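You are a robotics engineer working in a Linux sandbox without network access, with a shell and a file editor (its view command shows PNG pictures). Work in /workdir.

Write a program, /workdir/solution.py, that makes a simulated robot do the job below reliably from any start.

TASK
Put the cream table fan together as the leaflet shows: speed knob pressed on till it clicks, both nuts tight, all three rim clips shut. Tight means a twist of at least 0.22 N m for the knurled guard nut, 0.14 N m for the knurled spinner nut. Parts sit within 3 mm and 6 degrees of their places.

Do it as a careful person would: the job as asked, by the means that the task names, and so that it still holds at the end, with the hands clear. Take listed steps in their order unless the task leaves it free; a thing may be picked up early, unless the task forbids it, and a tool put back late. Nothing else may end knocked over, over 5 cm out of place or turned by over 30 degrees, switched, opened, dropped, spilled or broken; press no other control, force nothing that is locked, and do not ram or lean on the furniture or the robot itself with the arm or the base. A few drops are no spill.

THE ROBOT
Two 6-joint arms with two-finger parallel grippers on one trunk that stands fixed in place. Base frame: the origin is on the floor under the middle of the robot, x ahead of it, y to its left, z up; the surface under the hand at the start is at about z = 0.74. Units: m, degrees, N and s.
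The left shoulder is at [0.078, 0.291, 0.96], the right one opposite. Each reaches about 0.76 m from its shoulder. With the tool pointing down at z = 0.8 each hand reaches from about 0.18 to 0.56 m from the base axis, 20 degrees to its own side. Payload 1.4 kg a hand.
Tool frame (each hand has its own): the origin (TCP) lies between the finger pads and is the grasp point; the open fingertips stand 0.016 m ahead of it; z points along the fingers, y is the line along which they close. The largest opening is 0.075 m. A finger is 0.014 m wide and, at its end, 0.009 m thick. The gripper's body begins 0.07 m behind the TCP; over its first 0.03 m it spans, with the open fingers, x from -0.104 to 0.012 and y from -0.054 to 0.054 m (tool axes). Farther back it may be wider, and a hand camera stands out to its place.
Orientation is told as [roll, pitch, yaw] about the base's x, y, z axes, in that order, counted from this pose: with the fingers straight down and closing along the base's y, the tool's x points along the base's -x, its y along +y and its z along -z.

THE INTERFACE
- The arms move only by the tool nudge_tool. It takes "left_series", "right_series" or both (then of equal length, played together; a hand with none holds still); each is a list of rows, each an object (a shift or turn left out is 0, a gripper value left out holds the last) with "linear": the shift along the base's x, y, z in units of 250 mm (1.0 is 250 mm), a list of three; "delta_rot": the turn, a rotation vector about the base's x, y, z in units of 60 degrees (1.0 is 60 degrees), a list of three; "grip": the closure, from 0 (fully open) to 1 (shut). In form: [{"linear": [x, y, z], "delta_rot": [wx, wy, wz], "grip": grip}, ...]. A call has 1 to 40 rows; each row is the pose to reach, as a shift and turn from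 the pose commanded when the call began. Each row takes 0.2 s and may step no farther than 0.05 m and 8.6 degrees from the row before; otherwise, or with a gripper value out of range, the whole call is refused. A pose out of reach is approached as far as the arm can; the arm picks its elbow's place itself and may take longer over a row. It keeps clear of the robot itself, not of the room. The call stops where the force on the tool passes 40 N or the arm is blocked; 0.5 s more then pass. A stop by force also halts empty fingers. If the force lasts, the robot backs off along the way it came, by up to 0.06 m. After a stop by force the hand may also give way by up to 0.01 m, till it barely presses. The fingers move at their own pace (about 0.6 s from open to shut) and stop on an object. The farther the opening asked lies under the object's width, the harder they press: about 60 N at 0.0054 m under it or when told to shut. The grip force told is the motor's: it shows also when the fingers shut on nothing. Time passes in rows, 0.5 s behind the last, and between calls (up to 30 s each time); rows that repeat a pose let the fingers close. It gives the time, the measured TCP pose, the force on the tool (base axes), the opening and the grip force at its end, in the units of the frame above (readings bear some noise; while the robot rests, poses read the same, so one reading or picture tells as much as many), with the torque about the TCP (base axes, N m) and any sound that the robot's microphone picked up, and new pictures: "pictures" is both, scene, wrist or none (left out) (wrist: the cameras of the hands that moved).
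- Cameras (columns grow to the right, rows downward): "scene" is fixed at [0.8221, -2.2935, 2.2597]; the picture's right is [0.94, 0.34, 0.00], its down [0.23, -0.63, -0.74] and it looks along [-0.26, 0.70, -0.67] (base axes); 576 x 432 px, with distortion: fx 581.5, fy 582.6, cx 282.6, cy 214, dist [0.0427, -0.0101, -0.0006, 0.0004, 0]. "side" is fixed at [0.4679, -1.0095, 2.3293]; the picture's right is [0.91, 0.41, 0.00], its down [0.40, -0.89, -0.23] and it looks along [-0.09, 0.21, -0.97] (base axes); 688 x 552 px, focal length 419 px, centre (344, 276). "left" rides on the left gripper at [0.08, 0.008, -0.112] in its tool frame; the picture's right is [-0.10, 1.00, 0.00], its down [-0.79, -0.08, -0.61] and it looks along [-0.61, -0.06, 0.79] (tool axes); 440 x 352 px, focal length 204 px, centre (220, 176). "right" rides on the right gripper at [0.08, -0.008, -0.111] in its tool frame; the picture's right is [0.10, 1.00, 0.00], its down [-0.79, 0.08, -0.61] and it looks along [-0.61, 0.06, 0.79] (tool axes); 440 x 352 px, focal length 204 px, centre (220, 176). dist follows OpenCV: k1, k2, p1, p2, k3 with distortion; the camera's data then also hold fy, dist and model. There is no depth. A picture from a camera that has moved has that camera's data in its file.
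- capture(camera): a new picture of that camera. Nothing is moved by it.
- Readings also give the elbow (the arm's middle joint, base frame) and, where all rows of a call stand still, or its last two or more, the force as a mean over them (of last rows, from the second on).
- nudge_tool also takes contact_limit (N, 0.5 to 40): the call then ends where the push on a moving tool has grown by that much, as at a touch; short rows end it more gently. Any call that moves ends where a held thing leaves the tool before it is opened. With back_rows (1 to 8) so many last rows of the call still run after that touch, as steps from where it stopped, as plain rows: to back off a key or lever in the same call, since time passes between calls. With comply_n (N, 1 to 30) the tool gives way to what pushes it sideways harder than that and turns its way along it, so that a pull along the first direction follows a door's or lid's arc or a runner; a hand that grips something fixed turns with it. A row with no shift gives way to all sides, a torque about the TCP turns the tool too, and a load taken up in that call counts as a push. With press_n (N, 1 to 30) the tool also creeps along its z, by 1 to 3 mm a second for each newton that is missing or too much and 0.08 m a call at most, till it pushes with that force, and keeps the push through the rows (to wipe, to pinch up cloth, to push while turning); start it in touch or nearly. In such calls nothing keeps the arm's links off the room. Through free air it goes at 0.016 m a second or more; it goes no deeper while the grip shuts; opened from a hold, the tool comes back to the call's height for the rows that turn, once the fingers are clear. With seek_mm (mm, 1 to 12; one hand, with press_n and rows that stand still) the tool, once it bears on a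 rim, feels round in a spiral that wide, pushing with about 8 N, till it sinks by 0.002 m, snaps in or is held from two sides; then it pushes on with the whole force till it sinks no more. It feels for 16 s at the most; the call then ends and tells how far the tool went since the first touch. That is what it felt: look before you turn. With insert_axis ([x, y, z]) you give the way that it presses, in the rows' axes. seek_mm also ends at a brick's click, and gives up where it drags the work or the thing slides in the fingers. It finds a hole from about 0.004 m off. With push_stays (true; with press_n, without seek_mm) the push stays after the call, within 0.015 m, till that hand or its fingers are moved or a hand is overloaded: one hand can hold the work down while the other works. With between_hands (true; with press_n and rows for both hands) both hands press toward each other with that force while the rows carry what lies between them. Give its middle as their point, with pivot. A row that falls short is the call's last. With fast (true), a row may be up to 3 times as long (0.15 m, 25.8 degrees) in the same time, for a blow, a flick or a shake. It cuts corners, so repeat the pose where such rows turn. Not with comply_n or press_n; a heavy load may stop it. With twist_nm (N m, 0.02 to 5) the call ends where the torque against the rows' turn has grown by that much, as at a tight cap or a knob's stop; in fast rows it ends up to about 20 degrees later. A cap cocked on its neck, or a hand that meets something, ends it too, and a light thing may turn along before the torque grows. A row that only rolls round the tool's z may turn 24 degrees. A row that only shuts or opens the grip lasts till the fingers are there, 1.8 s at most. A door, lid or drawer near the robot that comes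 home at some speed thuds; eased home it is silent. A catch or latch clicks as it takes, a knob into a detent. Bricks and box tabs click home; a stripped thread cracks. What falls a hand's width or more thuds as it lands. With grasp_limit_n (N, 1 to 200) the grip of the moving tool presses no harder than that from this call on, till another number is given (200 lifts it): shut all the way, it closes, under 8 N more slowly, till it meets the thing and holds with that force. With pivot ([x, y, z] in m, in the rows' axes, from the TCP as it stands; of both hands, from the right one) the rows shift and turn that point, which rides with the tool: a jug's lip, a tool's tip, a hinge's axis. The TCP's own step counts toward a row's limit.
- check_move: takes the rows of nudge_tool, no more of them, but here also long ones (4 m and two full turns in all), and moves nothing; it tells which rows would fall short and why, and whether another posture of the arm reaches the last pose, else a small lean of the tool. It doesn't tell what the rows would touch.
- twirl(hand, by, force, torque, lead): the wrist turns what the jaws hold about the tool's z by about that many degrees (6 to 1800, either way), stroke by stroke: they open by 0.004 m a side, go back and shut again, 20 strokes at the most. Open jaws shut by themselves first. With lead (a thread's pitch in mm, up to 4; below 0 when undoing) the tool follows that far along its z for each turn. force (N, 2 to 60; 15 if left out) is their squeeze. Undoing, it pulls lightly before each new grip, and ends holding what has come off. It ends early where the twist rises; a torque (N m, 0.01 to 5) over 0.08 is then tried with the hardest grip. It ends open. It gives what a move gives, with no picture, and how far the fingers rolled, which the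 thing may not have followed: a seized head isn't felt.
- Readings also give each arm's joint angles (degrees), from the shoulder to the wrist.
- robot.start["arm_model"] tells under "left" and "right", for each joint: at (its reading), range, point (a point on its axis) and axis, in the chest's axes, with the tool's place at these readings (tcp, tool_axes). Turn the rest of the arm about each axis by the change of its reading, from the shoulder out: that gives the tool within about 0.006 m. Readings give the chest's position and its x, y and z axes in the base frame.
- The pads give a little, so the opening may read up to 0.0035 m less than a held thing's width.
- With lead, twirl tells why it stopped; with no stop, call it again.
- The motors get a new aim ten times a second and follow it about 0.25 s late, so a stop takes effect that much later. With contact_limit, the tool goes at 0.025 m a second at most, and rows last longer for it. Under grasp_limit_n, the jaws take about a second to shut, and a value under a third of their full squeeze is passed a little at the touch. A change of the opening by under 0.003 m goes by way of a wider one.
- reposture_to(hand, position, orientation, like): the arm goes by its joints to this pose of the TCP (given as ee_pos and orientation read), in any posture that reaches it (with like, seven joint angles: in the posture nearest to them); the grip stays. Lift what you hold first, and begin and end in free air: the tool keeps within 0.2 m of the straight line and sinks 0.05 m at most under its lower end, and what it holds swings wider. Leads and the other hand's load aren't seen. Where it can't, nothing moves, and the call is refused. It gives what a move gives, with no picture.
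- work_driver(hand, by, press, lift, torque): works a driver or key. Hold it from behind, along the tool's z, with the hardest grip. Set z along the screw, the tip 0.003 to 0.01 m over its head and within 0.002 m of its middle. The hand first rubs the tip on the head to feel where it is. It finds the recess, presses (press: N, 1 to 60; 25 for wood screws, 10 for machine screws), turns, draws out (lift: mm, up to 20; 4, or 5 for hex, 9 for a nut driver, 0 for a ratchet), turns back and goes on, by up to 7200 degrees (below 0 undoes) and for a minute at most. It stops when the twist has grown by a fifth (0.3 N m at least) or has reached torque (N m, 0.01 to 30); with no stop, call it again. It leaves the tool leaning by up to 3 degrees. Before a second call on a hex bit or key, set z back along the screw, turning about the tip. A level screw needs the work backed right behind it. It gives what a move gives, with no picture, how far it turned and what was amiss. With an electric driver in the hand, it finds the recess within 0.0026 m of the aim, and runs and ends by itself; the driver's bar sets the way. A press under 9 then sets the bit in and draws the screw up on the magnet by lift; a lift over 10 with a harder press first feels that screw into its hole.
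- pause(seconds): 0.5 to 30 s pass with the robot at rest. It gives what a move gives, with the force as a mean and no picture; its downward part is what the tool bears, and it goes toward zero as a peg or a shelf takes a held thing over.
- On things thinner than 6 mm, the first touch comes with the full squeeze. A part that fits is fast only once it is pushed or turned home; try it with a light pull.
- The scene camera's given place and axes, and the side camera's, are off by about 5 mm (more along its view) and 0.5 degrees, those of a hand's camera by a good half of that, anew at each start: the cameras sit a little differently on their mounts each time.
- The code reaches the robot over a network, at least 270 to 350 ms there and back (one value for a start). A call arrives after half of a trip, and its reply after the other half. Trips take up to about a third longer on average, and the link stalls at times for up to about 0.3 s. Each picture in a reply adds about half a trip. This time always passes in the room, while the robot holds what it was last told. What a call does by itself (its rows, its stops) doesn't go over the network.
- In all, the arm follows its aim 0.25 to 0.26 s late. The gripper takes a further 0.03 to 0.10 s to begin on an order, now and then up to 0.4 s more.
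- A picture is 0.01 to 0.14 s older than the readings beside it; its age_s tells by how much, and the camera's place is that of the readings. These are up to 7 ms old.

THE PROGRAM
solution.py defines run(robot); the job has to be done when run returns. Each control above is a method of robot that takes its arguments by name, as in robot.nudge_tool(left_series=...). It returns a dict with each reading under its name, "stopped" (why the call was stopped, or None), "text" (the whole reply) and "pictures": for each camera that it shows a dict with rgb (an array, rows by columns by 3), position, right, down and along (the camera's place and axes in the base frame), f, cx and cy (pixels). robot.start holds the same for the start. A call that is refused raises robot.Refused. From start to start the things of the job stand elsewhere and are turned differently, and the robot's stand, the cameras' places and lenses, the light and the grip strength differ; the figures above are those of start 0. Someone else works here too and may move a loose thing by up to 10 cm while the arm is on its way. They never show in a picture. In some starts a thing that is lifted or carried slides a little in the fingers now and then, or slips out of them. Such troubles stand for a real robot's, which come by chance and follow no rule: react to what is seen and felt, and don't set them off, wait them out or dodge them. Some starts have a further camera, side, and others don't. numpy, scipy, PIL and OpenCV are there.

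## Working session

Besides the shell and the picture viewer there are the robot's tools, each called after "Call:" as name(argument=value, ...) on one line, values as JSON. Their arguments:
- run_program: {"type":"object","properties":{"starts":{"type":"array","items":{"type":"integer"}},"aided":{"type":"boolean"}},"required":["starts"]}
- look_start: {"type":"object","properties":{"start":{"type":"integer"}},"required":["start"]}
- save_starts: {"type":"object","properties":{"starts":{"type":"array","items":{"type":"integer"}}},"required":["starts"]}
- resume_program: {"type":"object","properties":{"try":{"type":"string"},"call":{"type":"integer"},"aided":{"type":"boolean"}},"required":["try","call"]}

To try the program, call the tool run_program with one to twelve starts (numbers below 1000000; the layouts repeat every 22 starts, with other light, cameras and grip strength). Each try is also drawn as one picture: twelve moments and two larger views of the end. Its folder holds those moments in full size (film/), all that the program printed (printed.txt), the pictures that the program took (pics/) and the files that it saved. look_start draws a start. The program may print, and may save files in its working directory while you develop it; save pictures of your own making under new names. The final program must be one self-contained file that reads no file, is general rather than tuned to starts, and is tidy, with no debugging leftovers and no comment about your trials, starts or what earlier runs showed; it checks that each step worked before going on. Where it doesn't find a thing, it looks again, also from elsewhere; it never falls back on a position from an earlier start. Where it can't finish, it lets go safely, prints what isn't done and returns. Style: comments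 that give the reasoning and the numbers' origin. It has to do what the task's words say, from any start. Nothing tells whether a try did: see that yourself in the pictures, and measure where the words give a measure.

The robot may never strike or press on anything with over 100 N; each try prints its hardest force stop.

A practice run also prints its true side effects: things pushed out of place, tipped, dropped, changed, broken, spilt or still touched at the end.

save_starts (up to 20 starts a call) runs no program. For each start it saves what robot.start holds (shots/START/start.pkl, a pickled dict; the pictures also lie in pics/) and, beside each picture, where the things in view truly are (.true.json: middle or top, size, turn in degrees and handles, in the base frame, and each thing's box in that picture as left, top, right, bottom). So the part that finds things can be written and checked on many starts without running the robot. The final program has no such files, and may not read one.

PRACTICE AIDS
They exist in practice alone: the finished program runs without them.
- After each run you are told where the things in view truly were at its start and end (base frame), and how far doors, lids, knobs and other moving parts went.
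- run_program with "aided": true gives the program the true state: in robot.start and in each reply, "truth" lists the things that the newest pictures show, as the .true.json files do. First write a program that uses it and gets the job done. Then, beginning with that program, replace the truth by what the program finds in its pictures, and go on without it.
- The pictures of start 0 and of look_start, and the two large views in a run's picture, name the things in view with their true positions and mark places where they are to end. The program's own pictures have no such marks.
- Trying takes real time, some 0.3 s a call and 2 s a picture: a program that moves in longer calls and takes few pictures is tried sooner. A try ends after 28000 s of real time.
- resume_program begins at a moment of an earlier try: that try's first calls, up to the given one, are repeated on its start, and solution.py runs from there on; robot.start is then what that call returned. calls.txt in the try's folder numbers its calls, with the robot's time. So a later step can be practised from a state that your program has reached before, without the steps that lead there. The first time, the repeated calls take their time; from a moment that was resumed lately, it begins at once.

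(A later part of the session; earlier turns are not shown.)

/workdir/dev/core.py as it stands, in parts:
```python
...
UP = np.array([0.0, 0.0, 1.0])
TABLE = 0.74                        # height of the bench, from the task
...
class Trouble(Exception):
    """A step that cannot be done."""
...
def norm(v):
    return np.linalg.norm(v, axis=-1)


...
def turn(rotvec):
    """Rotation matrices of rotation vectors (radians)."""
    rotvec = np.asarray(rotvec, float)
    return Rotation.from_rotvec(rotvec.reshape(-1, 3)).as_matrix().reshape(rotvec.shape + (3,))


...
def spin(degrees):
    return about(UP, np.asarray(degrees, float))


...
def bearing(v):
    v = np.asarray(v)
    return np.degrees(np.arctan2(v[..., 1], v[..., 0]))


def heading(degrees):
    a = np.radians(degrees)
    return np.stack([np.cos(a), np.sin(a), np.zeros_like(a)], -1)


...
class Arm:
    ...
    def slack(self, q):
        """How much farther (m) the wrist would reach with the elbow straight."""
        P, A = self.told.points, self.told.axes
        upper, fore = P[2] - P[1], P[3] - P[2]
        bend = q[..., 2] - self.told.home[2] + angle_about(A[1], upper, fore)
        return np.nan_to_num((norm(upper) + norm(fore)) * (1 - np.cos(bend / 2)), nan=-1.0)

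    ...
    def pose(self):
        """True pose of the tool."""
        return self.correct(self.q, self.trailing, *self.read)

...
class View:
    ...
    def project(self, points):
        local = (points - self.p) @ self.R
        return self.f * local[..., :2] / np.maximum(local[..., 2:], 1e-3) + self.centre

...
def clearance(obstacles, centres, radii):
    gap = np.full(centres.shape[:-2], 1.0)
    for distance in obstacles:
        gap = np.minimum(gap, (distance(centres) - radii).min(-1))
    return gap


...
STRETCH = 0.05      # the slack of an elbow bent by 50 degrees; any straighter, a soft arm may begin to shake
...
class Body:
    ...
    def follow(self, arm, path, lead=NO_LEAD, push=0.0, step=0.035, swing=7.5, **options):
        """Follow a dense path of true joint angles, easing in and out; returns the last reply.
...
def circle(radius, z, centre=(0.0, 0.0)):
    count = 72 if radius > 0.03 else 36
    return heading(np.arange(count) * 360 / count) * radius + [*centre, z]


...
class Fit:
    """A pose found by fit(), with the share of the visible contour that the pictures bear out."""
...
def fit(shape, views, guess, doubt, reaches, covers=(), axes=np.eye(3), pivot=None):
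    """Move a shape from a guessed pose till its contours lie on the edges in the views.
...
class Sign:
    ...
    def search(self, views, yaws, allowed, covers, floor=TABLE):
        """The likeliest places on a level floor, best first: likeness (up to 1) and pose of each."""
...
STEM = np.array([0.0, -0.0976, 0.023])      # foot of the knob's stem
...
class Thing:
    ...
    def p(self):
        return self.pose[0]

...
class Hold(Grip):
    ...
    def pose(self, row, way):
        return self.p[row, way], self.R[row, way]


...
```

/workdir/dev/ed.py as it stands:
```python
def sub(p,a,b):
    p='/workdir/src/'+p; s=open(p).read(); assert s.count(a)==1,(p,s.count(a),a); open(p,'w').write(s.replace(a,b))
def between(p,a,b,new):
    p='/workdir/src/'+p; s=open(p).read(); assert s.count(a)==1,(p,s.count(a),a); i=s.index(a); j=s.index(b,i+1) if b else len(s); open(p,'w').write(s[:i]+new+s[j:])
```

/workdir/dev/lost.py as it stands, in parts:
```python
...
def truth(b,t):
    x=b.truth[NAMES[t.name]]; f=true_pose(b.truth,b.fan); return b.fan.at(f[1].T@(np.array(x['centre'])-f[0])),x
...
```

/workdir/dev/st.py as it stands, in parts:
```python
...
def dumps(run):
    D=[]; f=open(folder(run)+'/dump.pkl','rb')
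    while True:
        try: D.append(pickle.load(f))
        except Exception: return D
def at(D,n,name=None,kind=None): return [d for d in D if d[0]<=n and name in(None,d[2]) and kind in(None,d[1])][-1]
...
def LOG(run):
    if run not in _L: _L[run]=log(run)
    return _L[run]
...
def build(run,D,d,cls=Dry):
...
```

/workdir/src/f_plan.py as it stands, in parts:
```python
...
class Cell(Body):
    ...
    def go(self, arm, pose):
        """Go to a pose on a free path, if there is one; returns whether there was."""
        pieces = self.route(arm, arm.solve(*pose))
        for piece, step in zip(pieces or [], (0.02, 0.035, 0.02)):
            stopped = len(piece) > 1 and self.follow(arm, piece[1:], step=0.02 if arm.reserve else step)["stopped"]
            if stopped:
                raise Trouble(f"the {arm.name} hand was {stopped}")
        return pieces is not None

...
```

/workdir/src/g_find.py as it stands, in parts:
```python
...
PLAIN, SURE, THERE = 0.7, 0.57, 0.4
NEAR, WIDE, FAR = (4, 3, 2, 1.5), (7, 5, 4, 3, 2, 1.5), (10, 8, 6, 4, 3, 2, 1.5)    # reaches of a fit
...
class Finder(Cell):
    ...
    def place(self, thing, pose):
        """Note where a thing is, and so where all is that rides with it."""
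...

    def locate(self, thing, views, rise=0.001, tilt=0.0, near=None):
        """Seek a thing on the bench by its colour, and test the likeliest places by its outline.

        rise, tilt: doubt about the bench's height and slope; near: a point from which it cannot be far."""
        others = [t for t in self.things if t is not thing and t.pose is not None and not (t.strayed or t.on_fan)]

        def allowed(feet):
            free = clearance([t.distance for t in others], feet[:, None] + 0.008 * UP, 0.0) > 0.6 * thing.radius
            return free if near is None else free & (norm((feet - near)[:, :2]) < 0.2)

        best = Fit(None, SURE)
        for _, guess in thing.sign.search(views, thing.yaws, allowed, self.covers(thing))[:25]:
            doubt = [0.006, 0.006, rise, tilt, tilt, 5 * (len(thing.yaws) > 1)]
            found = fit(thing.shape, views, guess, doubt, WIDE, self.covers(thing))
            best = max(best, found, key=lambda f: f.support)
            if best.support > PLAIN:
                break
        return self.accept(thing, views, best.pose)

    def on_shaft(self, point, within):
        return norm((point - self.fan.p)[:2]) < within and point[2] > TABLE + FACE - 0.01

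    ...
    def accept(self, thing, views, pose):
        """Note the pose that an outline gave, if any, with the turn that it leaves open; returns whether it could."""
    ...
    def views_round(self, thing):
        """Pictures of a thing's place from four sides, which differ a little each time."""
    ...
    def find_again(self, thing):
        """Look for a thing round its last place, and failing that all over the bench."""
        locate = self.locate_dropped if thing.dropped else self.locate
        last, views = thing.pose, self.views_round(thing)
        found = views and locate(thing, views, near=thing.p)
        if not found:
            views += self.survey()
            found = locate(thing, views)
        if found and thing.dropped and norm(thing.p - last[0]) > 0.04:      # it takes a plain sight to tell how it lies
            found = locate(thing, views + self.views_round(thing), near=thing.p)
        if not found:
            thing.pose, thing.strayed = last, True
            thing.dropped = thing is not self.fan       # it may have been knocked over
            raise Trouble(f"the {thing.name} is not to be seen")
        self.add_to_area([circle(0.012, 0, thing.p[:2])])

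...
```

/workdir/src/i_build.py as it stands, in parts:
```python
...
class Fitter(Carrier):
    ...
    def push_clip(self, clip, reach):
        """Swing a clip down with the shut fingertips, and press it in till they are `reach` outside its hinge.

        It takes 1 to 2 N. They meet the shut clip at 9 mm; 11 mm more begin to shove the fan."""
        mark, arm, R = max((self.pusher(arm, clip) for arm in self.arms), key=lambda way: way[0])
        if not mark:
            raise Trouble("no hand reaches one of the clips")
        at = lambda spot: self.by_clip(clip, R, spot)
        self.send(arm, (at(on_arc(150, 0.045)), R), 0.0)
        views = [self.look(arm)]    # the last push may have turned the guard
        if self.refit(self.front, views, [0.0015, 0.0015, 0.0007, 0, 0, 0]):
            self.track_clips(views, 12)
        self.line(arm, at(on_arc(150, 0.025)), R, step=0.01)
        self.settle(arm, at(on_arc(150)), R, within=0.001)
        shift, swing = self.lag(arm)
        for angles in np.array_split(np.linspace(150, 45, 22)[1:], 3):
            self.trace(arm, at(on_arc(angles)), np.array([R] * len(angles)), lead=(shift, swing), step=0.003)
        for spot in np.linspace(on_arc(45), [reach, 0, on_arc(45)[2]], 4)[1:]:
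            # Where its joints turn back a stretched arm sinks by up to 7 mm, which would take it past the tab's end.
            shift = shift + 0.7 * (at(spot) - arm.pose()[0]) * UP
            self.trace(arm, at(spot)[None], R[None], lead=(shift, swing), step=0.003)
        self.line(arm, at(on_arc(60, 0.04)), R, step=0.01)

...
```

```bash
cd /workdir; export OMP_NUM_THREADS=1 OPENBLAS_NUM_THREADS=1; python3 - <<'E'
import sys; sys.path.insert(0,'dev')
from ed import *
between('g_find.py','    def locate(self, thing, views, rise','    def on_shaft(','''    def seek(self, thing, views, allowed, covers, floor=TABLE, rise=0.001, tilt=0.0):
        """Seek a thing on a level floor by its colour, and test the likeliest places by its outline; None if in vain.

        rise, tilt: doubt about the floor's height and slope."""
        best = Fit(None, SURE)
        for _, guess in thing.sign.search(views, thing.yaws, allowed, covers, floor)[:25]:
            doubt = [0.006, 0.006, rise, tilt, tilt, 5 * (len(thing.yaws) > 1)]
            best = max(best, fit(thing.shape, views, guess, doubt, WIDE, covers), key=lambda f: f.support)
            if best.support > PLAIN:
                break
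        return best.pose

    def locate(self, thing, views, rise=0.001, tilt=0.0, near=None):
        """Find a thing on the bench; returns whether that worked. near: a point from which it cannot be far."""
        others = [t for t in self.things if t is not thing and t.pose is not None and not (t.strayed or t.on_fan)]

        def allowed(feet):
            free = clearance([t.distance for t in others], feet[:, None] + 0.008 * UP, 0.0) > 0.6 * thing.radius
            return free if near is None else free & (norm((feet - near)[:, :2]) < 0.2)

        return self.accept(thing, views, self.seek(thing, views, allowed, self.covers(thing), TABLE, rise, tilt))

    def uppermost(self):
        """The highest of the large parts on the fan, if any."""
        return next((part for part in (self.front, self.propeller, self.rear) if part.on_fan), None)

    def locate_by_parts(self, fan, views, near=None):
        """Find the fan by the parts that hide it: the uppermost shows where its shaft is, and the knob its turn."""
        covers, top = self.covers(fan, *[part for part in self.things if part.on_fan]), self.uppermost()
        shaft = self.seek(top, views, lambda feet: norm(feet - top.p) < (1.0 if near is None else 0.2), covers, top.p[2])
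        if not shaft:
            return False
        beside = lambda feet: np.abs(norm((feet - shaft[0])[:, :2]) - norm(STEM[:2])) < 0.008
        covers += [solid + (shaft[0] - fan.p) * [1, 1, 0] for solid in fan.covers()[1:2] + self.rear.covers()]
        knob = self.seek(self.knob, views, beside, covers, self.knob.p[2])
        if knob:
            self.place(fan, (np.r_[shaft[0][:2], TABLE], spin(bearing(knob[0] - shaft[0]) - bearing(STEM))))
        return bool(knob)

''')
between('g_find.py','        locate = self.locate_dropped if thing.dropped else self.locate','        found = views and locate','''        locate, shown_by = self.locate_dropped if thing.dropped else self.locate, [thing]
        if thing is self.fan and self.uppermost():
            locate, shown_by = self.locate_by_parts, [self.uppermost(), self.knob]
        last, views = thing.pose, [view for part in shown_by for view in self.views_round(part)]
''')
sub('i_build.py','''            # Where its joints turn back a stretched arm sinks by up to 7 mm, which would take it past the tab's end.
            shift = shift + 0.7 * (at(spot) - arm.pose()[0]) * UP''','''            # Where its joints turn back a stretched arm sinks by up to 7 mm, which would take it past the tab's end.
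            shift = shift + 0.7 * np.maximum(at(spot) - arm.pose()[0], 0) * UP''')
sub('f_plan.py','''            stopped = len(piece) > 1 and self.follow(arm, piece[1:], step=0.02 if arm.reserve else step)["stopped"]
            if stopped:
                raise Trouble(f"the {arm.name} hand was {stopped}")''','''            if len(piece) > 1:
                may_sway = arm.reserve or arm.slack(piece).min() < STRETCH
                stopped = self.follow(arm, piece[1:], step=0.02 if may_sway else step)["stopped"]
                if stopped:
                    raise Trouble(f"the {arm.name} hand was {stopped}")''')
E
python3 dev/mk.py; grep -n "def route" -A50 src/f_plan.py | cut -d- -f2- | tail -32; python3 - <<'E'
import sys,time; sys.path.insert(0,'dev')
from st import *
run='050_start360'; D=dumps(run); f0=core.fit
def f(shape,views,guess,*a,**k):
    r=f0(shape,views,guess,*a,**k); print('   fit',guess[0].round(3),r.pose[0].round(3),'%.2f'%r.support); return r
core.fit=f
for d in D:
    if d[1]=='locate' and d[2]=='fan' and d[0]>200:
        b=build(run,D,d,Fitter); vs=views(run,b,d); t0=time.time()
        ok=b.locate_by_parts(b.fan,vs,near=b.fan.p); x=b.truth['cream table fan']; a,sh=b.frame
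        c=np.array(x['centre'])+0.03*heading(x['yaw']+90)
        print(d[0],len(vs),ok,b.fan.p.round(4),round(b.fan.yaw,1),'true',(spin(a)@c+sh).round(4),round(x['yaw']+a,1),'%.0fs'%(time.time()-t0))
E
```

```text
        pieces = self.route(arm, arm.solve(*pose))
        for piece, step in zip(pieces or [], (0.02, 0.035, 0.02)):
            if len(piece) > 1:
                may_sway = arm.reserve or arm.slack(piece).min() < STRETCH
                stopped = self.follow(arm, piece[1:], step=0.02 if may_sway else step)["stopped"]
                if stopped:
                    raise Trouble(f"the {arm.name} hand was {stopped}")
        return pieces is not None

    def travel(self, arm, pose):
        if not self.go(arm, pose):
            raise Trouble(f"the {arm.name} hand finds no free way to {np.round(pose[0], 3)}")

    def send(self, arm, pose, width):
        """Send an empty hand to work at a pose, with its fingers so far open and the other hand out of the way."""
        self.park(self.other(arm))
        if abs(arm.width - width) > 0.002:
            self.grip(arm, width, 30)
        self.travel(arm, pose)

    def park(self, arm):
        """Take a hand out of the way: high, beside its shoulder."""
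        rest = np.array([0.28, 0.38 * arm.side, 1.04]), tool(15 * arm.side, 22)
        if norm(arm.pose()[0] - rest[0]) > 0.03:
            self.travel(arm, rest)

    def facing(self, arm, point):
        return float(bearing(point - arm.shoulder))

    def camera(self, arm, p, R):
        """Where the camera is when the tool is at p, R."""
        eye, axes = arm.mount
   fit [ 0.333 -0.07   0.89 ] [ 0.33  -0.068  0.891] 0.16
   fit [ 0.485 -0.09   0.89 ] [ 0.485 -0.089  0.891] 0.52
   fit [ 0.59  -0.105  0.89 ] [ 0.587 -0.104  0.89 ] 0.42
   fit [ 0.378 -0.125  0.89 ] [ 0.372 -0.12   0.889] 0.20
246 4 False [ 0.488 -0.082  0.741] -45.9 true [ 0.506 -0.075  0.841] -66.5 1s
   fit [ 0.503 -0.078  0.89 ] [ 0.505 -0.076  0.89 ] 0.74
   fit [ 0.415 -0.12   0.764] [ 0.416 -0.12   0.762] 0.84
316 38 True [ 0.505 -0.076  0.74 ] -63.8 true [ 0.506 -0.075  0.841] -66.5 3s
   fit [ 0.35  -0.083  0.89 ] [ 0.349 -0.077  0.89 ] 0.16
   fit [ 0.543 -0.108  0.89 ] [ 0.537 -0.104  0.892] 0.42
   fit [ 0.43  -0.173  0.89 ] [ 0.425 -0.175  0.892] 0.22
   fit [ 0.453 -0.135  0.89 ] [ 0.449 -0.131  0.891] 0.38
333 4 False [ 0.488 -0.082  0.741] -45.9 true [ 0.506 -0.075  0.841] -66.5 1s
   fit [ 0.503 -0.075  0.89 ] [ 0.505 -0.076  0.89 ] 0.74
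   fit [ 0.415 -0.12   0.764] [ 0.416 -0.12   0.762] 0.85
403 38 True [ 0.505 -0.076  0.74 ] -63.8 true [ 0.506 -0.075  0.841] -66.5 3s
```

```bash
cd /workdir; export OMP_NUM_THREADS=1 OPENBLAS_NUM_THREADS=1; python3 - <<'E'
import sys,time; sys.path.insert(0,'dev')
from st import *
run='050_start360'; D=dumps(run); L=LOG(run)
last={}
for k,(name,kw,r) in enumerate(L[:250]):
    t=r.get('truth') or []
    for x in t:
        if x['name'] in('cream table fan','speed knob','rear guard','knurled guard nut') and k>108 and r['pictures']:
            key=(tuple(x['centre']),x['yaw'],x['tilt'])
            if last.get(x['name'])!=key: print(k,x['name'],key,x['foot_top_z']); last[x['name']]=key
print(L[197][2]['text'][-400:])
ims=[]
for d in D:
    if d[1]=='locate' and d[2]=='fan' and d[0] in(246,333):
        b=build(run,D,d,Fitter); vs=views(run,b,d); a,sh=b.frame; x=b.truth['cream table fan']
        c=spin(a)@(np.array(x['centre'])+0.03*heading(x['yaw']+90))+sh; c[2]=TABLE; stem=c+spin(x['yaw']+a)@STEM
        for v in vs:
            u=v.project(np.array([stem,stem+0.018*UP])); s=5; M=np.array([[s,0,160-s*u[0,0]],[0,s,160-s*u[0,1]]]); im=cv2.warpAffine(v.rgb,M,(320,320),flags=cv2.INTER_CUBIC)
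            for p in u@M[:,:2].T+M[:,2]: cv2.circle(im,tuple(int(t) for t in p),2,(255,0,0),-1)
            ims.append(im)
cv2.imwrite('/tmp/k.png',np.vstack([np.hstack(ims[:4]),np.hstack(ims[4:8])])[...,::-1])
E
```

```text
109 cream table fan ((0.454, -0.101, 0.841), -45.0, 0) [0.74, 0.943]
109 rear guard ((0.576, -0.224, 0.757), -49.0, 0) [0.74, 0.774]
109 speed knob ((0.406, -0.148, 0.773), 121.0, 0) [0.764, 0.782]
109 knurled guard nut ((0.544, 0.032, 0.747), 151.0, 0) [0.74, 0.755]
115 speed knob ((0.406, -0.149, 0.773), 121.0, 0) [0.764, 0.782]
130 knurled guard nut ((0.542, 0.033, 0.781), 151.0, 1) [0.773, 0.788]
143 knurled guard nut ((0.483, 0.084, 0.747), -139.0, 0) [0.74, 0.755]
149 rear guard ((0.571, -0.224, 0.788), -49.0, 1) [0.769, 0.807]
153 rear guard ((0.475, -0.082, 0.966), -44.0, 1) [0.947, 0.986]
157 rear guard ((0.475, -0.078, 0.927), -44.0, 0) [0.909, 0.944]
166 rear guard ((0.475, -0.079, 0.907), -45.0, 0) [0.89, 0.924]
182 knurled guard nut ((0.482, 0.081, 0.779), -139.0, 1) [0.771, 0.787]
188 knurled guard nut ((0.472, -0.08, 0.96), -115.0, 2) [0.952, 0.968]
192 knurled guard nut ((0.476, -0.079, 0.917), -114.0, 1) [0.909, 0.925]
207 cream table fan ((0.466, -0.084, 0.841), -66.0, 0) [0.74, 0.943]
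207 rear guard ((0.493, -0.072, 0.907), 114.0, 0) [0.89, 0.924]
207 speed knob ((0.404, -0.117, 0.773), 97.0, 3) [0.764, 0.783]
207 knurled guard nut ((0.476, -0.078, 0.961), -122.0, 3) [0.952, 0.97]
211 knurled guard nut ((0.482, -0.075, 0.926), -122.0, 0) [0.918, 0.933]
212 speed knob ((0.404, -0.118, 0.773), 97.0, 3) [0.764, 0.783]
233 knurled guard nut ((0.487, 0.085, 0.747), -146.0, 0) [0.74, 0.755]
right_wrist_force: [-0.5, -1.0, -0.7]
right_torque: [0.03, -0.02, 0.03]
right_grip_width: 0.0436
right_grasp_force: 55.2
right_joint angles: [31.5, 43.2, 0.0, 57.6, 68.8, 114.5, 63.9]
right_elbow: [0.2314, -0.1942, 1.1554]
right joints allow a turn about the tool's z of: [50.0, -190.0]
chest position: [-0.0001, 0.0, 0.9599]
chest axes: [[1.0, 0.0, 0.0], [0.0, 1.0, 0.0], [0.0, 0.0, 1.0]]
heard: pop
```

View /tmp/k.png

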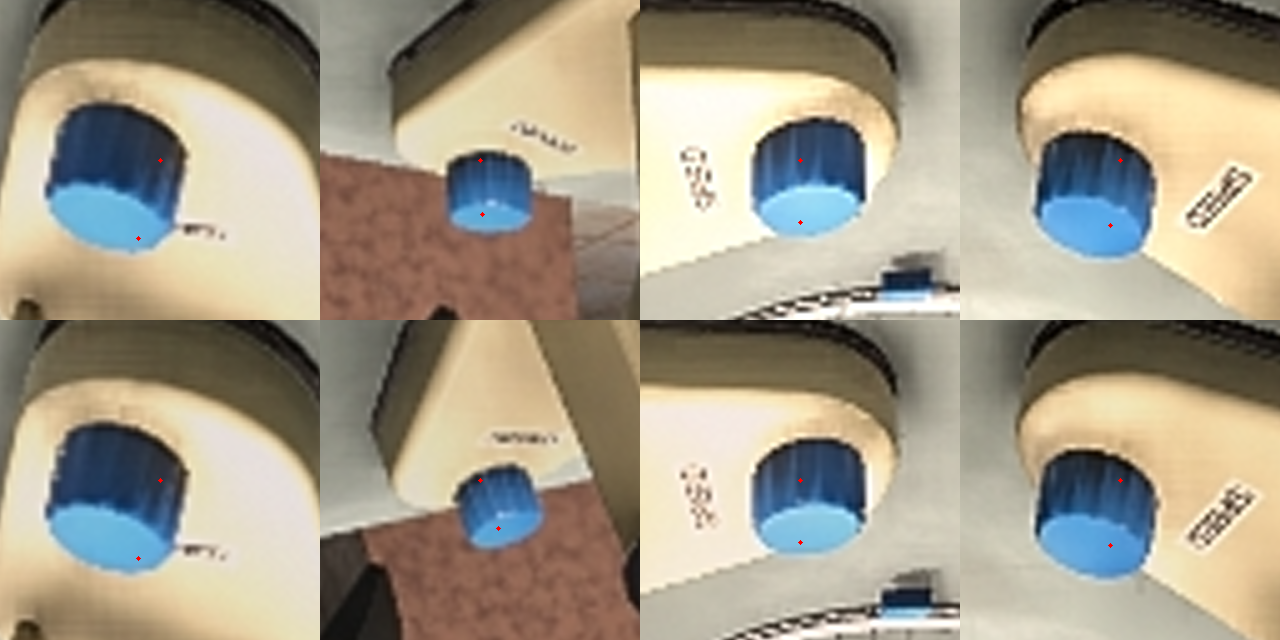

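```bash
cd /workdir; export OMP_NUM_THREADS=1 OPENBLAS_NUM_THREADS=1; python3 - <<'E'
import sys,time; sys.path.insert(0,'dev')
from st import *
run='050_start360'; D=dumps(run)
def scan(b,vs,p,label):
    t0=time.time(); b.place(b.fan,(p,b.fan.pose[1])); covers=b.covers(b.fan,b.knob)
    R=[fit(b.fan.shape,vs,(p,spin(y)),[0.001,0.001,0.001,0,0,5],FAR[1:],covers) for y in range(0,360,10)]
    R.sort(key=lambda f:-f.support); print(label,len(vs),' '.join('%.1f:%.2f'%(bearing(f.pose[1][:,0]),f.support) for f in R[:8]),'%.0fs'%(time.time()-t0))
for d in D:
    if d[1]=='locate' and d[2]=='fan' and d[0] in(246,316,333):
        b=build(run,D,d,Fitter); vs=views(run,b,d); scan(b,vs,np.array([0.505,-0.076,TABLE]),d[0])
for run in ('050_start352','050_start362','050_start370'):
    D=dumps(run); d=[d for d in D if d[1]=='fit' and d[2]=='fan' and len(d[3])>3][-1]; b=build(run,D,d,Fitter); vs=views(run,b,d); print('true',round(b.fan.yaw,1)); scan(b,vs,b.fan.p,run)
E
sed -n '/def locate_dropped/,/^    def views_round/p' src/g_find.py; sed -n '/    def pick(self/,/^    def /p' src/h_carry.py
```

```text
246 4 -67.8:0.73 -67.8:0.73 -67.7:0.73 112.7:0.61 112.7:0.61 112.8:0.61 112.6:0.61 -55.8:0.56 7s
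316 38 -67.4:0.70 -67.4:0.70 -67.3:0.70 112.7:0.58 112.7:0.58 112.5:0.58 -54.5:0.57 -44.5:0.54 66s
333 4 -67.5:0.73 -67.5:0.73 -67.6:0.73 112.8:0.60 112.7:0.60 112.7:0.59 112.8:0.59 -59.7:0.58 7s
true -41.6
050_start352 6 -41.3:0.65 -41.3:0.65 -41.2:0.64 138.8:0.45 138.7:0.44 138.8:0.44 -12.0:0.36 -18.4:0.35 10s
true 139.5
050_start362 6 139.4:0.59 139.4:0.59 139.4:0.59 -40.4:0.43 -41.2:0.42 119.8:0.39 -16.9:0.39 164.2:0.39 11s
true -41.5
050_start370 6 -41.8:0.47 -41.9:0.46 137.5:0.38 136.8:0.37 -34.5:0.36 -58.0:0.35 -11.9:0.35 121.6:0.33 11s
    def locate_dropped(self, part, views, near=None):
        """Seek a part that may rest in any attitude, on the bench or on another thing."""
        def allowed(feet):
            gap = np.min([t.distance(feet + part.middle) for t in self.things if t is not part], 0)
            borne = (gap > 0.003) & ((feet[:, 2] < TABLE + 0.02) | (gap < part.radius + 0.01))
            return borne if near is None else borne & (norm((feet - near)[:, :2]) < 0.25)

        hits = [hit for floor in TABLE + np.arange(0, 0.2, 0.012)
                for hit in part.sign.search(views, part.yaws, allowed, (), floor)]
        guesses = []
        for likeness, guess in sorted(hits, key=lambda hit: -hit[0]):
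            if len(guesses) < 8 and all(norm(guess[0] - other[0]) > 0.02 for _, other in guesses):
                guesses.append((likeness, guess))
        # The part itself has a likeness of about 0.7. With that counted in, it gets 0.65 to 1, and other things
        # up to 0.6 for a small part and 0.3 for a large one.
        best = Fit(None, 0.65 if part.small else 0.5)
        # First comes the place where it fell: caught on a thread or a pin, it stays higher than reckoned.
        fallen = [(0.65, (part.at(part.middle) - part.middle + up * UP, spin(part.yaw))) for up in (0, 0.007, 0.02)]
        for likeness, guess in fallen + guesses:
            for found in self.rests_at(part, views, guess):
                found.support += 0.5 * (likeness - 0.7)
                best = max(best, found, key=lambda f: f.support)
            if best.support > 0.8:
                break
        if not self.accept(part, views, best.pose):
            return False
        self.turn_over(part, views)
        return True

    def turn_over(self, part, views):
        """Correct a small part's pose where pictures show it the other way round; returns whether they do."""
        if not part.small or self.on_shaft(part.at(part.middle), 0.007):
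            return False
        # The guard nut is the same on both sides.
        wrong = part.tilt > 100 if part is self.nut else wrong_way_up(views, part.pose, part.height)
        if wrong:
            part.pose = compose(part.pose, (part.height * UP, UPSIDE_DOWN))
        return wrong

    def accept(self, thing, views, pose):
        """Note the pose that an outline gave, if any, with the turn that it leaves open; returns whether it could."""
        turned = 0.0
        if pose and thing.turn_in:
            turned = thing.turn_in(views, pose, np.arange(-8.0, thing.period + 8), self.covers(thing))
            if turned is None and thing.dropped and self.on_shaft(pose[0], 0.02):
                turned = thing.yaw - bearing(pose[1][:, 0])     # it has fallen over the shaft, and pins fill its holes
        if not pose or turned is None:
            return False
        self.place(thing, (pose[0], pose[1] @ spin(turned)))
        return True

    def views_round(self, thing):
    def pick(self, part, plan):
        self.last_pick = self.holds[part], plan
        self.take_up(plan.arm, part, self.holds[part], self.holds[part].pose(plan.row, plan.way))

    def take_up(self, arm, part, grip, tool_pose):
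```

```bash
cd /workdir && ls src && wc -l src/*.py && awk 'length>120 {print FILENAME": "FNR}' src/*.py; cat src/g_find.py
```

```text
a_base.py
b_calib.py
c_move.py
d_fit.py
d_tint.py
d_unknown.py
e_shapes.py
f_plan.py
g_find.py
h_carry.py
i_build.py
   340 src/a_base.py
   193 src/b_calib.py
   212 src/c_move.py
   177 src/d_fit.py
    81 src/d_tint.py
    76 src/d_unknown.py
   215 src/e_shapes.py
   224 src/f_plan.py
   350 src/g_find.py
   425 src/h_carry.py
   587 src/i_build.py
  2880 total
src/g_find.py: 167


# ---------------------------------------------------------------- keeping track of the things

# The right hand's poses for a look round (the left one's are mirrored): bearing and distance from the
# shoulder, height, and the tool's azimuth from that bearing, its lean and its roll. They clear the
# finished fan, and swing every joint widely, which is what tells the joints' errors apart.
SURVEY = [(25, 0.24, 1.01, 0, 3, 0), (40, 0.27, 1.02, 0, 6, 70), (12, 0.27, 1.02, 0, 6, -70),
          (8, 0.35, 1.02, 0, 15, 0), (8, 0.42, 1.03, 10, 28, 55), (28, 0.46, 1.03, -10, 30, -50),
          (35, 0.39, 1.03, 0, 20, 0), (38, 0.36, 1.03, 40, 25, 0), (25, 0.37, 1.03, -45, 25, 0),
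          (25, 0.27, 1.03, 0, 35, 0), (22, 0.48, 1.04, 0, 40, 0), (18, 0.33, 1.03, 30, 22, -80),
          (25, 0.31, 1.03, -30, 22, 80), (12, 0.35, 1.03, -50, 18, 0), (0, 0.33, 1.03, -28, 16, 0),
          (5, 0.27, 1.02, -35, 18, 0), (-10, 0.27, 1.02, 0, 14, 0)]
# Support of a fit. In plain sight a shape gets 0.7 and more on its thing; the likest of all other things on the bench
# gets up to 0.45, and a place that the thing has left under 0.3.
PLAIN, SURE, THERE = 0.7, 0.57, 0.4
NEAR, WIDE, FAR = (4, 3, 2, 1.5), (7, 5, 4, 3, 2, 1.5), (10, 8, 6, 4, 3, 2, 1.5)    # reaches of a fit
UPSIDE_DOWN = np.diag([1.0, -1.0, -1.0])


def steep(sight):
    return -2 * sight[:, 2]


class Finder(Cell):
    """Finds the things, and finds them again."""

    def __init__(self, robot):
        super().__init__(robot)
        rear = self.rear.shape
        self.head = Shape(marks=[m + FACE * UP for m in rear.marks] + [lathe((0.0036, 0.172), (0.0036, SHAFT_TOP))],
                          rings=[(ring + FACE * UP, kind) for ring, kind in rear.rings])

    def covers(self, *but):
        return [solid for t in self.things if t.pose is not None and t not in but for solid in t.covers()]

    def survey(self, swerve=0.0):
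        """Pictures of the bench from both hands; the swerve (degrees) varies their places."""
        views = []
        for arm in self.arms:
            self.park(self.other(arm))
            for way, distance, height, azimuth, lean, roll in SURVEY:
                way = -arm.side * (way + swerve)
                p = np.r_[(arm.shoulder + distance * heading(way))[:2], height]
                if self.go(arm, (p, tool(way - arm.side * azimuth, lean, -arm.side * roll))):
                    views.append(self.look(arm))
        self.park(self.right)
        return views

    def take_stock(self):
        """Calibrate the arms and find the fan and its parts, looking round again while any is missing."""
        views = []
        for swerve in (0.0, -10.0, 10.0):
            latest = self.survey(swerve)
            views = views[-len(latest):] + latest
            try:
                points = calibrate(self.arms, views, 1)
            except Trouble:
                continue
            # The floor's many spots tell what is level, and the things' feet how high the bench is.
            floor = fit_plane(points[points[:, 2] < 0.2], np.geomspace(0.1, 0.01, 8))
            shift, R = level(self.arms, views, floor, None)
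            points = points @ R.T + shift
            for thing in self.things:
                thing.pose = None
            found = [thing for thing in self.things if self.locate(thing, latest, 0.008, 0.7)]
            if len(found) < 4:
                continue
            bench = fit_plane(np.array([thing.p for thing in found]), [0.003, 0.002], 0.02)
            shift, R = level(self.arms, views, bench, TABLE)
            points = points @ R.T + shift
            for thing in found:
                thing.pose = np.r_[(R @ thing.p + shift)[:2], TABLE], spin(thing.yaw)
            # An outline that is free to sink can settle on the wrong edges. Now that it is not, the rest may be found.
            if all([self.locate(thing, latest) for thing in self.things if thing not in found]):
                break
        missing = [thing.name for thing in self.things if thing.pose is None]
        if missing:
            raise Trouble("not found: " + ", ".join(missing))
        for thing in self.things:
            self.refit(thing, latest, [0.002, 0.002, 0, 0, 0, 2], NEAR[2:])
        self.add_to_area([circle(t.radius, 0, t.p[:2]) for t in self.things] + [self.fan.at(circle(0.03, 0, STEM[:2]))])
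        self.map_clutter(latest, points)

    def map_clutter(self, views, spots):
        """Find what else stands about, from the views and from the spots that the calibration has found."""
        def foreign(points):    # the parts have the bench between them to themselves
            apart = np.min([thing.distance(points) for thing in self.things], 0) > 0.015
            return points[apart & ~inside(self.area, points[:, :2], 0.0)]

        guards = [guard.at(guard.outline) for guard in (self.rear, self.front)]
        top = relief(foreign(find_surfaces(views, self.covers() + guards)))
        top *= without_specks(top > 0, 300)     # a straight edge matches at any height, which leaves small islands
        spots = foreign(spots[(spots[:, 2] > TABLE + 0.012) & (spots[:, 2] < 1.2) & (spots[:, 0] > 0.17)])
        if len(spots) > 3:
            top = np.maximum(top, relief(spots[cKDTree(spots).query(spots, 3)[0][:, 2] < 0.03]))
        self.clutter = relief_distance(top)

    def add_to_area(self, outlines):
        corners = np.concatenate([self.area] + [outline[:, :2] for outline in outlines])
        self.area = corners[hull_of(corners)]

    def place(self, thing, pose):
        """Note where a thing is, and so where all is that rides with it."""
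        thing.pose, thing.strayed = pose, False
        if thing.holder:
            thing.in_hand = relative(thing.holder.pose(), pose)
        if thing.on_fan:
            thing.on_fan = relative(self.fan.pose, pose)
        for part in self.things:
            if thing is self.fan and part.on_fan:
                part.pose = compose(pose, part.on_fan)

    def match(self, thing, views, guess, doubt, reaches, axes=np.eye(3), pivot=None):
        """Fit a thing's shape, without noting the result."""
        doubt = np.array(doubt, float)
        if not thing.period:    # turning about its own axis changes nothing that is seen
            doubt[3:] *= np.abs(guess[1][:, 2] @ axes) < 0.8
        return fit(thing.shape, views, guess, doubt, reaches, self.covers(thing), axes, pivot)

    def track_clips(self, views, doubt):
        """Correct the front guard's turn, which only its clips show, by up to so many degrees."""
        turned = tabs_turn(views, self.front.pose, np.arange(-doubt, doubt + 0.1), self.blue_covers())
        self.place(self.front, (self.front.p, self.front.pose[1] @ spin(turned or 0.0)))

    def blue_covers(self):
        """What is blue behind the front guard's clips, and must not be taken for them."""
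        parts = [part for part in (self.propeller, self.knob) if part.pose is not None and not part.on_fan]
        return [part.at(lathe((part.radius, 0), (part.radius, part.height))) for part in parts]

    def refit(self, thing, views, doubt, reaches=NEAR):
        """Correct a thing's pose from pictures; returns whether they show it there."""
        found = self.match(thing, views, thing.pose, doubt, reaches)
        if found.support > THERE:
            self.place(thing, found.pose)
        return found.support > THERE

    def seek(self, thing, views, allowed, covers, floor=TABLE, rise=0.001, tilt=0.0):
        """Seek a thing on a level floor by its colour, and test the likeliest places by its outline; None if in vain.

        rise, tilt: doubt about the floor's height and slope."""
        best = Fit(None, SURE)
        for _, guess in thing.sign.search(views, thing.yaws, allowed, covers, floor)[:25]:
            doubt = [0.006, 0.006, rise, tilt, tilt, 5 * (len(thing.yaws) > 1)]
            best = max(best, fit(thing.shape, views, guess, doubt, WIDE, covers), key=lambda f: f.support)
            if best.support > PLAIN:
                break
        return best.pose

    def locate(self, thing, views, rise=0.001, tilt=0.0, near=None):
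        """Find a thing on the bench; returns whether that worked. near: a point from which it cannot be far."""
        others = [t for t in self.things if t is not thing and t.pose is not None and not (t.strayed or t.on_fan)]

        def allowed(feet):
            free = clearance([t.distance for t in others], feet[:, None] + 0.008 * UP, 0.0) > 0.6 * thing.radius
            return free if near is None else free & (norm((feet - near)[:, :2]) < 0.2)

        return self.accept(thing, views, self.seek(thing, views, allowed, self.covers(thing), TABLE, rise, tilt))

    def uppermost(self):
        """The highest of the large parts on the fan, if any."""
        return next((part for part in (self.front, self.propeller, self.rear) if part.on_fan), None)

    def locate_by_parts(self, fan, views, near=None):
        """Find the fan by the parts that hide it: the uppermost shows where its shaft is, and the knob its turn."""
        covers, top = self.covers(fan, *[part for part in self.things if part.on_fan]), self.uppermost()
        shaft = self.seek(top, views, lambda feet: norm(feet - top.p) < (1.0 if near is None else 0.2), covers, top.p[2])
        if not shaft:
            return False
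        beside = lambda feet: np.abs(norm((feet - shaft[0])[:, :2]) - norm(STEM[:2])) < 0.008
        covers += [solid + (shaft[0] - fan.p) * [1, 1, 0] for solid in fan.covers()[1:2] + self.rear.covers()]
        knob = self.seek(self.knob, views, beside, covers, self.knob.p[2])
        if knob:
            self.place(fan, (np.r_[shaft[0][:2], TABLE], spin(bearing(knob[0] - shaft[0]) - bearing(STEM))))
        return bool(knob)

    def on_shaft(self, point, within):
        return norm((point - self.fan.p)[:2]) < within and point[2] > TABLE + FACE - 0.01

    def rests_at(self, part, views, guess):
        """The attitudes in which a part that was dropped might rest at a guessed place, with the share of each
        one's outline that the views bear out."""
        # A small part may have toppled, and a large one may lean. Either has turned about the patch that was found.
        tilts, patch = ([30.0, 90.0, 150.0], part.middle) if part.small else ([20.0, 45.0], part.sign.height * UP)
        ways, tilts = grid(np.arange(0, 360, 30.0), tilts)
        p, R = guess
        views = sorted(views, key=lambda view: norm(view.p - p) / max(unit(p - view.p) @ view.R[:, 2], 0.01) ** 2)[:6]
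        fits = []
        for swing in [np.eye(3)] + [UPSIDE_DOWN] * part.small + list(about(heading(ways), tilts)):
            start = p + patch - swing @ patch, swing @ R
            level = p[2] < TABLE + 0.02 and abs(swing[2, 2] - round(swing[2, 2])) < 0.01    # as it can be on the bench
            doubt = [0.008, 0.008, 0.001, 0, 0, 12] if level else [0.008] * 3 + [12] * 3
            found = self.match(part, views, part.on_bench(start) if level else start, doubt, FAR, pivot=p + patch)
            middle = found.pose[0] + found.pose[1] @ part.middle
            if part.small and self.on_shaft(middle, 0.007):     # only upright does a nut stay there
                level, found = True, self.match(part, views, (middle - part.middle, R), [0.002] * 3 + [0] * 3, NEAR)
            # With more freedom, a wrong pose gets more support. And a part neither floats nor sinks
            # into anything, by more than the 5 mm by which the bodies are rough.
            gap = clearance(self.known_obstacles(None, [part]), found.pose[0] + part.outline @ found.pose[1].T, 0.0)
            fits.append((found, 0.05 * (not level) + 20 * max(abs(gap) - 0.005, 0)))
        for found, flaw in sorted(fits, key=lambda entry: entry[1] - entry[0].support)[:4]:
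            # The views disagree by a millimetre or two, so each may shift the part that much. One alone proves little.
            supports = [self.match(part, [view], found.pose, [0.001] * 3 + [0] * 3, NEAR[2:]).support for view in views]
            yield Fit(found.pose, np.mean(sorted(supports)[-3:]) - flaw)

    def locate_dropped(self, part, views, near=None):
        """Seek a part that may rest in any attitude, on the bench or on another thing."""
        def allowed(feet):
            gap = np.min([t.distance(feet + part.middle) for t in self.things if t is not part], 0)
            borne = (gap > 0.003) & ((feet[:, 2] < TABLE + 0.02) | (gap < part.radius + 0.01))
            return borne if near is None else borne & (norm((feet - near)[:, :2]) < 0.25)

        hits = [hit for floor in TABLE + np.arange(0, 0.2, 0.012)
                for hit in part.sign.search(views, part.yaws, allowed, (), floor)]
        guesses = []
        for likeness, guess in sorted(hits, key=lambda hit: -hit[0]):
            if len(guesses) < 8 and all(norm(guess[0] - other[0]) > 0.02 for _, other in guesses):
                guesses.append((likeness, guess))
        # The part itself has a likeness of about 0.7. With that counted in, it gets 0.65 to 1, and other things
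        # up to 0.6 for a small part and 0.3 for a large one.
        best = Fit(None, 0.65 if part.small else 0.5)
        # First comes the place where it fell: caught on a thread or a pin, it stays higher than reckoned.
        fallen = [(0.65, (part.at(part.middle) - part.middle + up * UP, spin(part.yaw))) for up in (0, 0.007, 0.02)]
        for likeness, guess in fallen + guesses:
            for found in self.rests_at(part, views, guess):
                found.support += 0.5 * (likeness - 0.7)
                best = max(best, found, key=lambda f: f.support)
            if best.support > 0.8:
                break
        if not self.accept(part, views, best.pose):
            return False
        self.turn_over(part, views)
        return True

    def turn_over(self, part, views):
        """Correct a small part's pose where pictures show it the other way round; returns whether they do."""
        if not part.small or self.on_shaft(part.at(part.middle), 0.007):
            return False
        # The guard nut is the same on both sides.
        wrong = part.tilt > 100 if part is self.nut else wrong_way_up(views, part.pose, part.height)
        if wrong:
            part.pose = compose(part.pose, (part.height * UP, UPSIDE_DOWN))
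        return wrong

    def accept(self, thing, views, pose):
        """Note the pose that an outline gave, if any, with the turn that it leaves open; returns whether it could."""
        turned = 0.0
        if pose and thing.turn_in:
            turned = thing.turn_in(views, pose, np.arange(-8.0, thing.period + 8), self.covers(thing))
            if turned is None and thing.dropped and self.on_shaft(pose[0], 0.02):
                turned = thing.yaw - bearing(pose[1][:, 0])     # it has fallen over the shaft, and pins fill its holes
        if not pose or turned is None:
            return False
        self.place(thing, (pose[0], pose[1] @ spin(turned)))
        return True

    def views_round(self, thing):
        """Pictures of a thing's place from four sides, which differ a little each time."""
        views = []
        for arm in self.arms:
            self.park(self.other(arm))
            for side in (1, -1):
                across = side * heading(self.facing(arm, thing.p) + self.random.uniform(60, 120))
                if self.watch(arm, thing.p, lambda sight: steep(sight) + sight @ across, (0.25, 0.31), [thing]):
                    views.append(self.look(arm))
        self.park(self.right)
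        return views

    def find_again(self, thing):
        """Look for a thing round its last place, and failing that all over the bench."""
        locate, shown_by = self.locate_dropped if thing.dropped else self.locate, [thing]
        if thing is self.fan and self.uppermost():
            locate, shown_by = self.locate_by_parts, [self.uppermost(), self.knob]
        last, views = thing.pose, [view for part in shown_by for view in self.views_round(part)]
        found = views and locate(thing, views, near=thing.p)
        if not found:
            views += self.survey()
            found = locate(thing, views)
        if found and thing.dropped and norm(thing.p - last[0]) > 0.04:      # it takes a plain sight to tell how it lies
            found = locate(thing, views + self.views_round(thing), near=thing.p)
        if not found:
            thing.pose, thing.strayed = last, True
            thing.dropped = thing is not self.fan       # it may have been knocked over
            raise Trouble(f"the {thing.name} is not to be seen")
        self.add_to_area([circle(0.012, 0, thing.p[:2])])

    def confirm(self, thing, views, doubt=0.004):
        """Make sure from close by that a loose thing is still where it was, and correct its pose."""
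        if not self.refit(thing, views, [doubt, doubt, 0.001, 0, 0, 3], FAR[1:]):
            thing.strayed = True
            raise Trouble(f"the {thing.name} is not where it was")
        if thing.dropped and self.turn_over(thing, views):
            raise Trouble(f"the {thing.name} lies the other way round")
        if thing is self.front:
            self.track_clips(views, 10)

    def track_fan(self, views):
        """Correct the fan's pose: pushes shift it by millimetres. The rear guard, once on, shows best where it is.

        The two arms disagree by a millimetre or two. The first view has the say, and the others are matched up
        to it, so that they tell truly where a part is beside the fan."""
        guess = np.r_[self.fan.p[:2], TABLE], self.fan.pose[1]
        shape = self.head if self.rear.on_fan else self.fan.shape
        covers = self.covers(self.fan, self.rear)
        found = fit(shape, views, guess, [0.002, 0.002, 0.001, 0, 0, 1], NEAR, covers)
        if found.support < PLAIN:
            wide = fit(shape, views, guess, [0.006, 0.006, 0.001, 0, 0, 3], FAR, covers)
            found = wide if wide.support > found.support + 0.05 else found
        if len(views) > 1:
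            found = fit(shape, views[:1], found.pose, [0.001, 0.001, 0.0005, 0, 0, 0.4], NEAR[1:], covers)
            for view in views[1:]:
                seen = fit(shape, [view], found.pose, [0.0015] * 3 + [0.3] * 3, NEAR[1:], covers)
                view.match_up(seen.pose, found.pose)
            found.support = fit(shape, views, found.pose, np.zeros(6), NEAR[-1:], covers).support
        # The wires of a guard in front hide much, and are not modelled: less support has to do.
        if found.support < THERE - 0.08:
            self.fan.strayed = True
            raise Trouble("the fan is not where it was")
        self.place(self.fan, found.pose)

    def track_load(self, arm, views):
        """Correct the pose of what a hand holds. It can slide between the pads, and turn about their axis."""
        part = self.held(arm)
        pads, axes = arm.pose()
        doubt = np.array([0.002, 0.0007, 0.002, 1, 2, 1] if part is not self.rear else [0.002, 0.001, 0.002, 2, 2, 2])
        if not part.period and abs(axes[:, 1] @ part.pose[1][:, 2]) < 0.5:     # then one of the axes is its own
            axes = np.c_[np.cross(axes[:, 1], part.pose[1][:, 2]), axes[:, 1], part.pose[1][:, 2]]
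        # Each fit begins where the part was gripped, or where it was last seen to have slid.
        # A camera tells distance badly, and errors would add up.
        gripped = compose(arm.pose(), part.as_gripped)
        found = self.match(part, views, gripped, doubt, NEAR, axes, pads)
        if part.as_slid:
            again = self.match(part, views, compose(arm.pose(), part.as_slid), doubt, NEAR, axes, pads)
            found, part.as_slid = (again, part.as_slid) if again.support > found.support + 0.03 else (found, None)

        def credit(fitted):     # far slides are rare, and edges behind the part may pass for them
            moved = norm(relative(fitted.pose, arm.pose())[0] - relative(gripped, arm.pose())[0])
            return fitted.support - 8 * max(moved - 0.004, 0)

        slid = found
        for slide in 3.5 * doubt * np.r_[np.zeros((1, 6)), np.eye(6), -np.eye(6)]:
            if credit(slid) < PLAIN:
                swing = turn(axes @ np.radians(slide[3:]))
                start = compose((pads + axes @ slide[:3], swing), (found.pose[0] - pads, found.pose[1]))
                slid = max(slid, self.match(part, views, start, 3 * doubt, FAR, axes, pads), key=credit)
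        if credit(slid) > credit(found) + 0.07:
            found, part.as_slid = slid, relative(arm.pose(), slid.pose)
        if found.support < THERE + 0.05:
            raise Trouble(f"the {part.name} has shifted in the fingers")
        self.place(part, found.pose)
```

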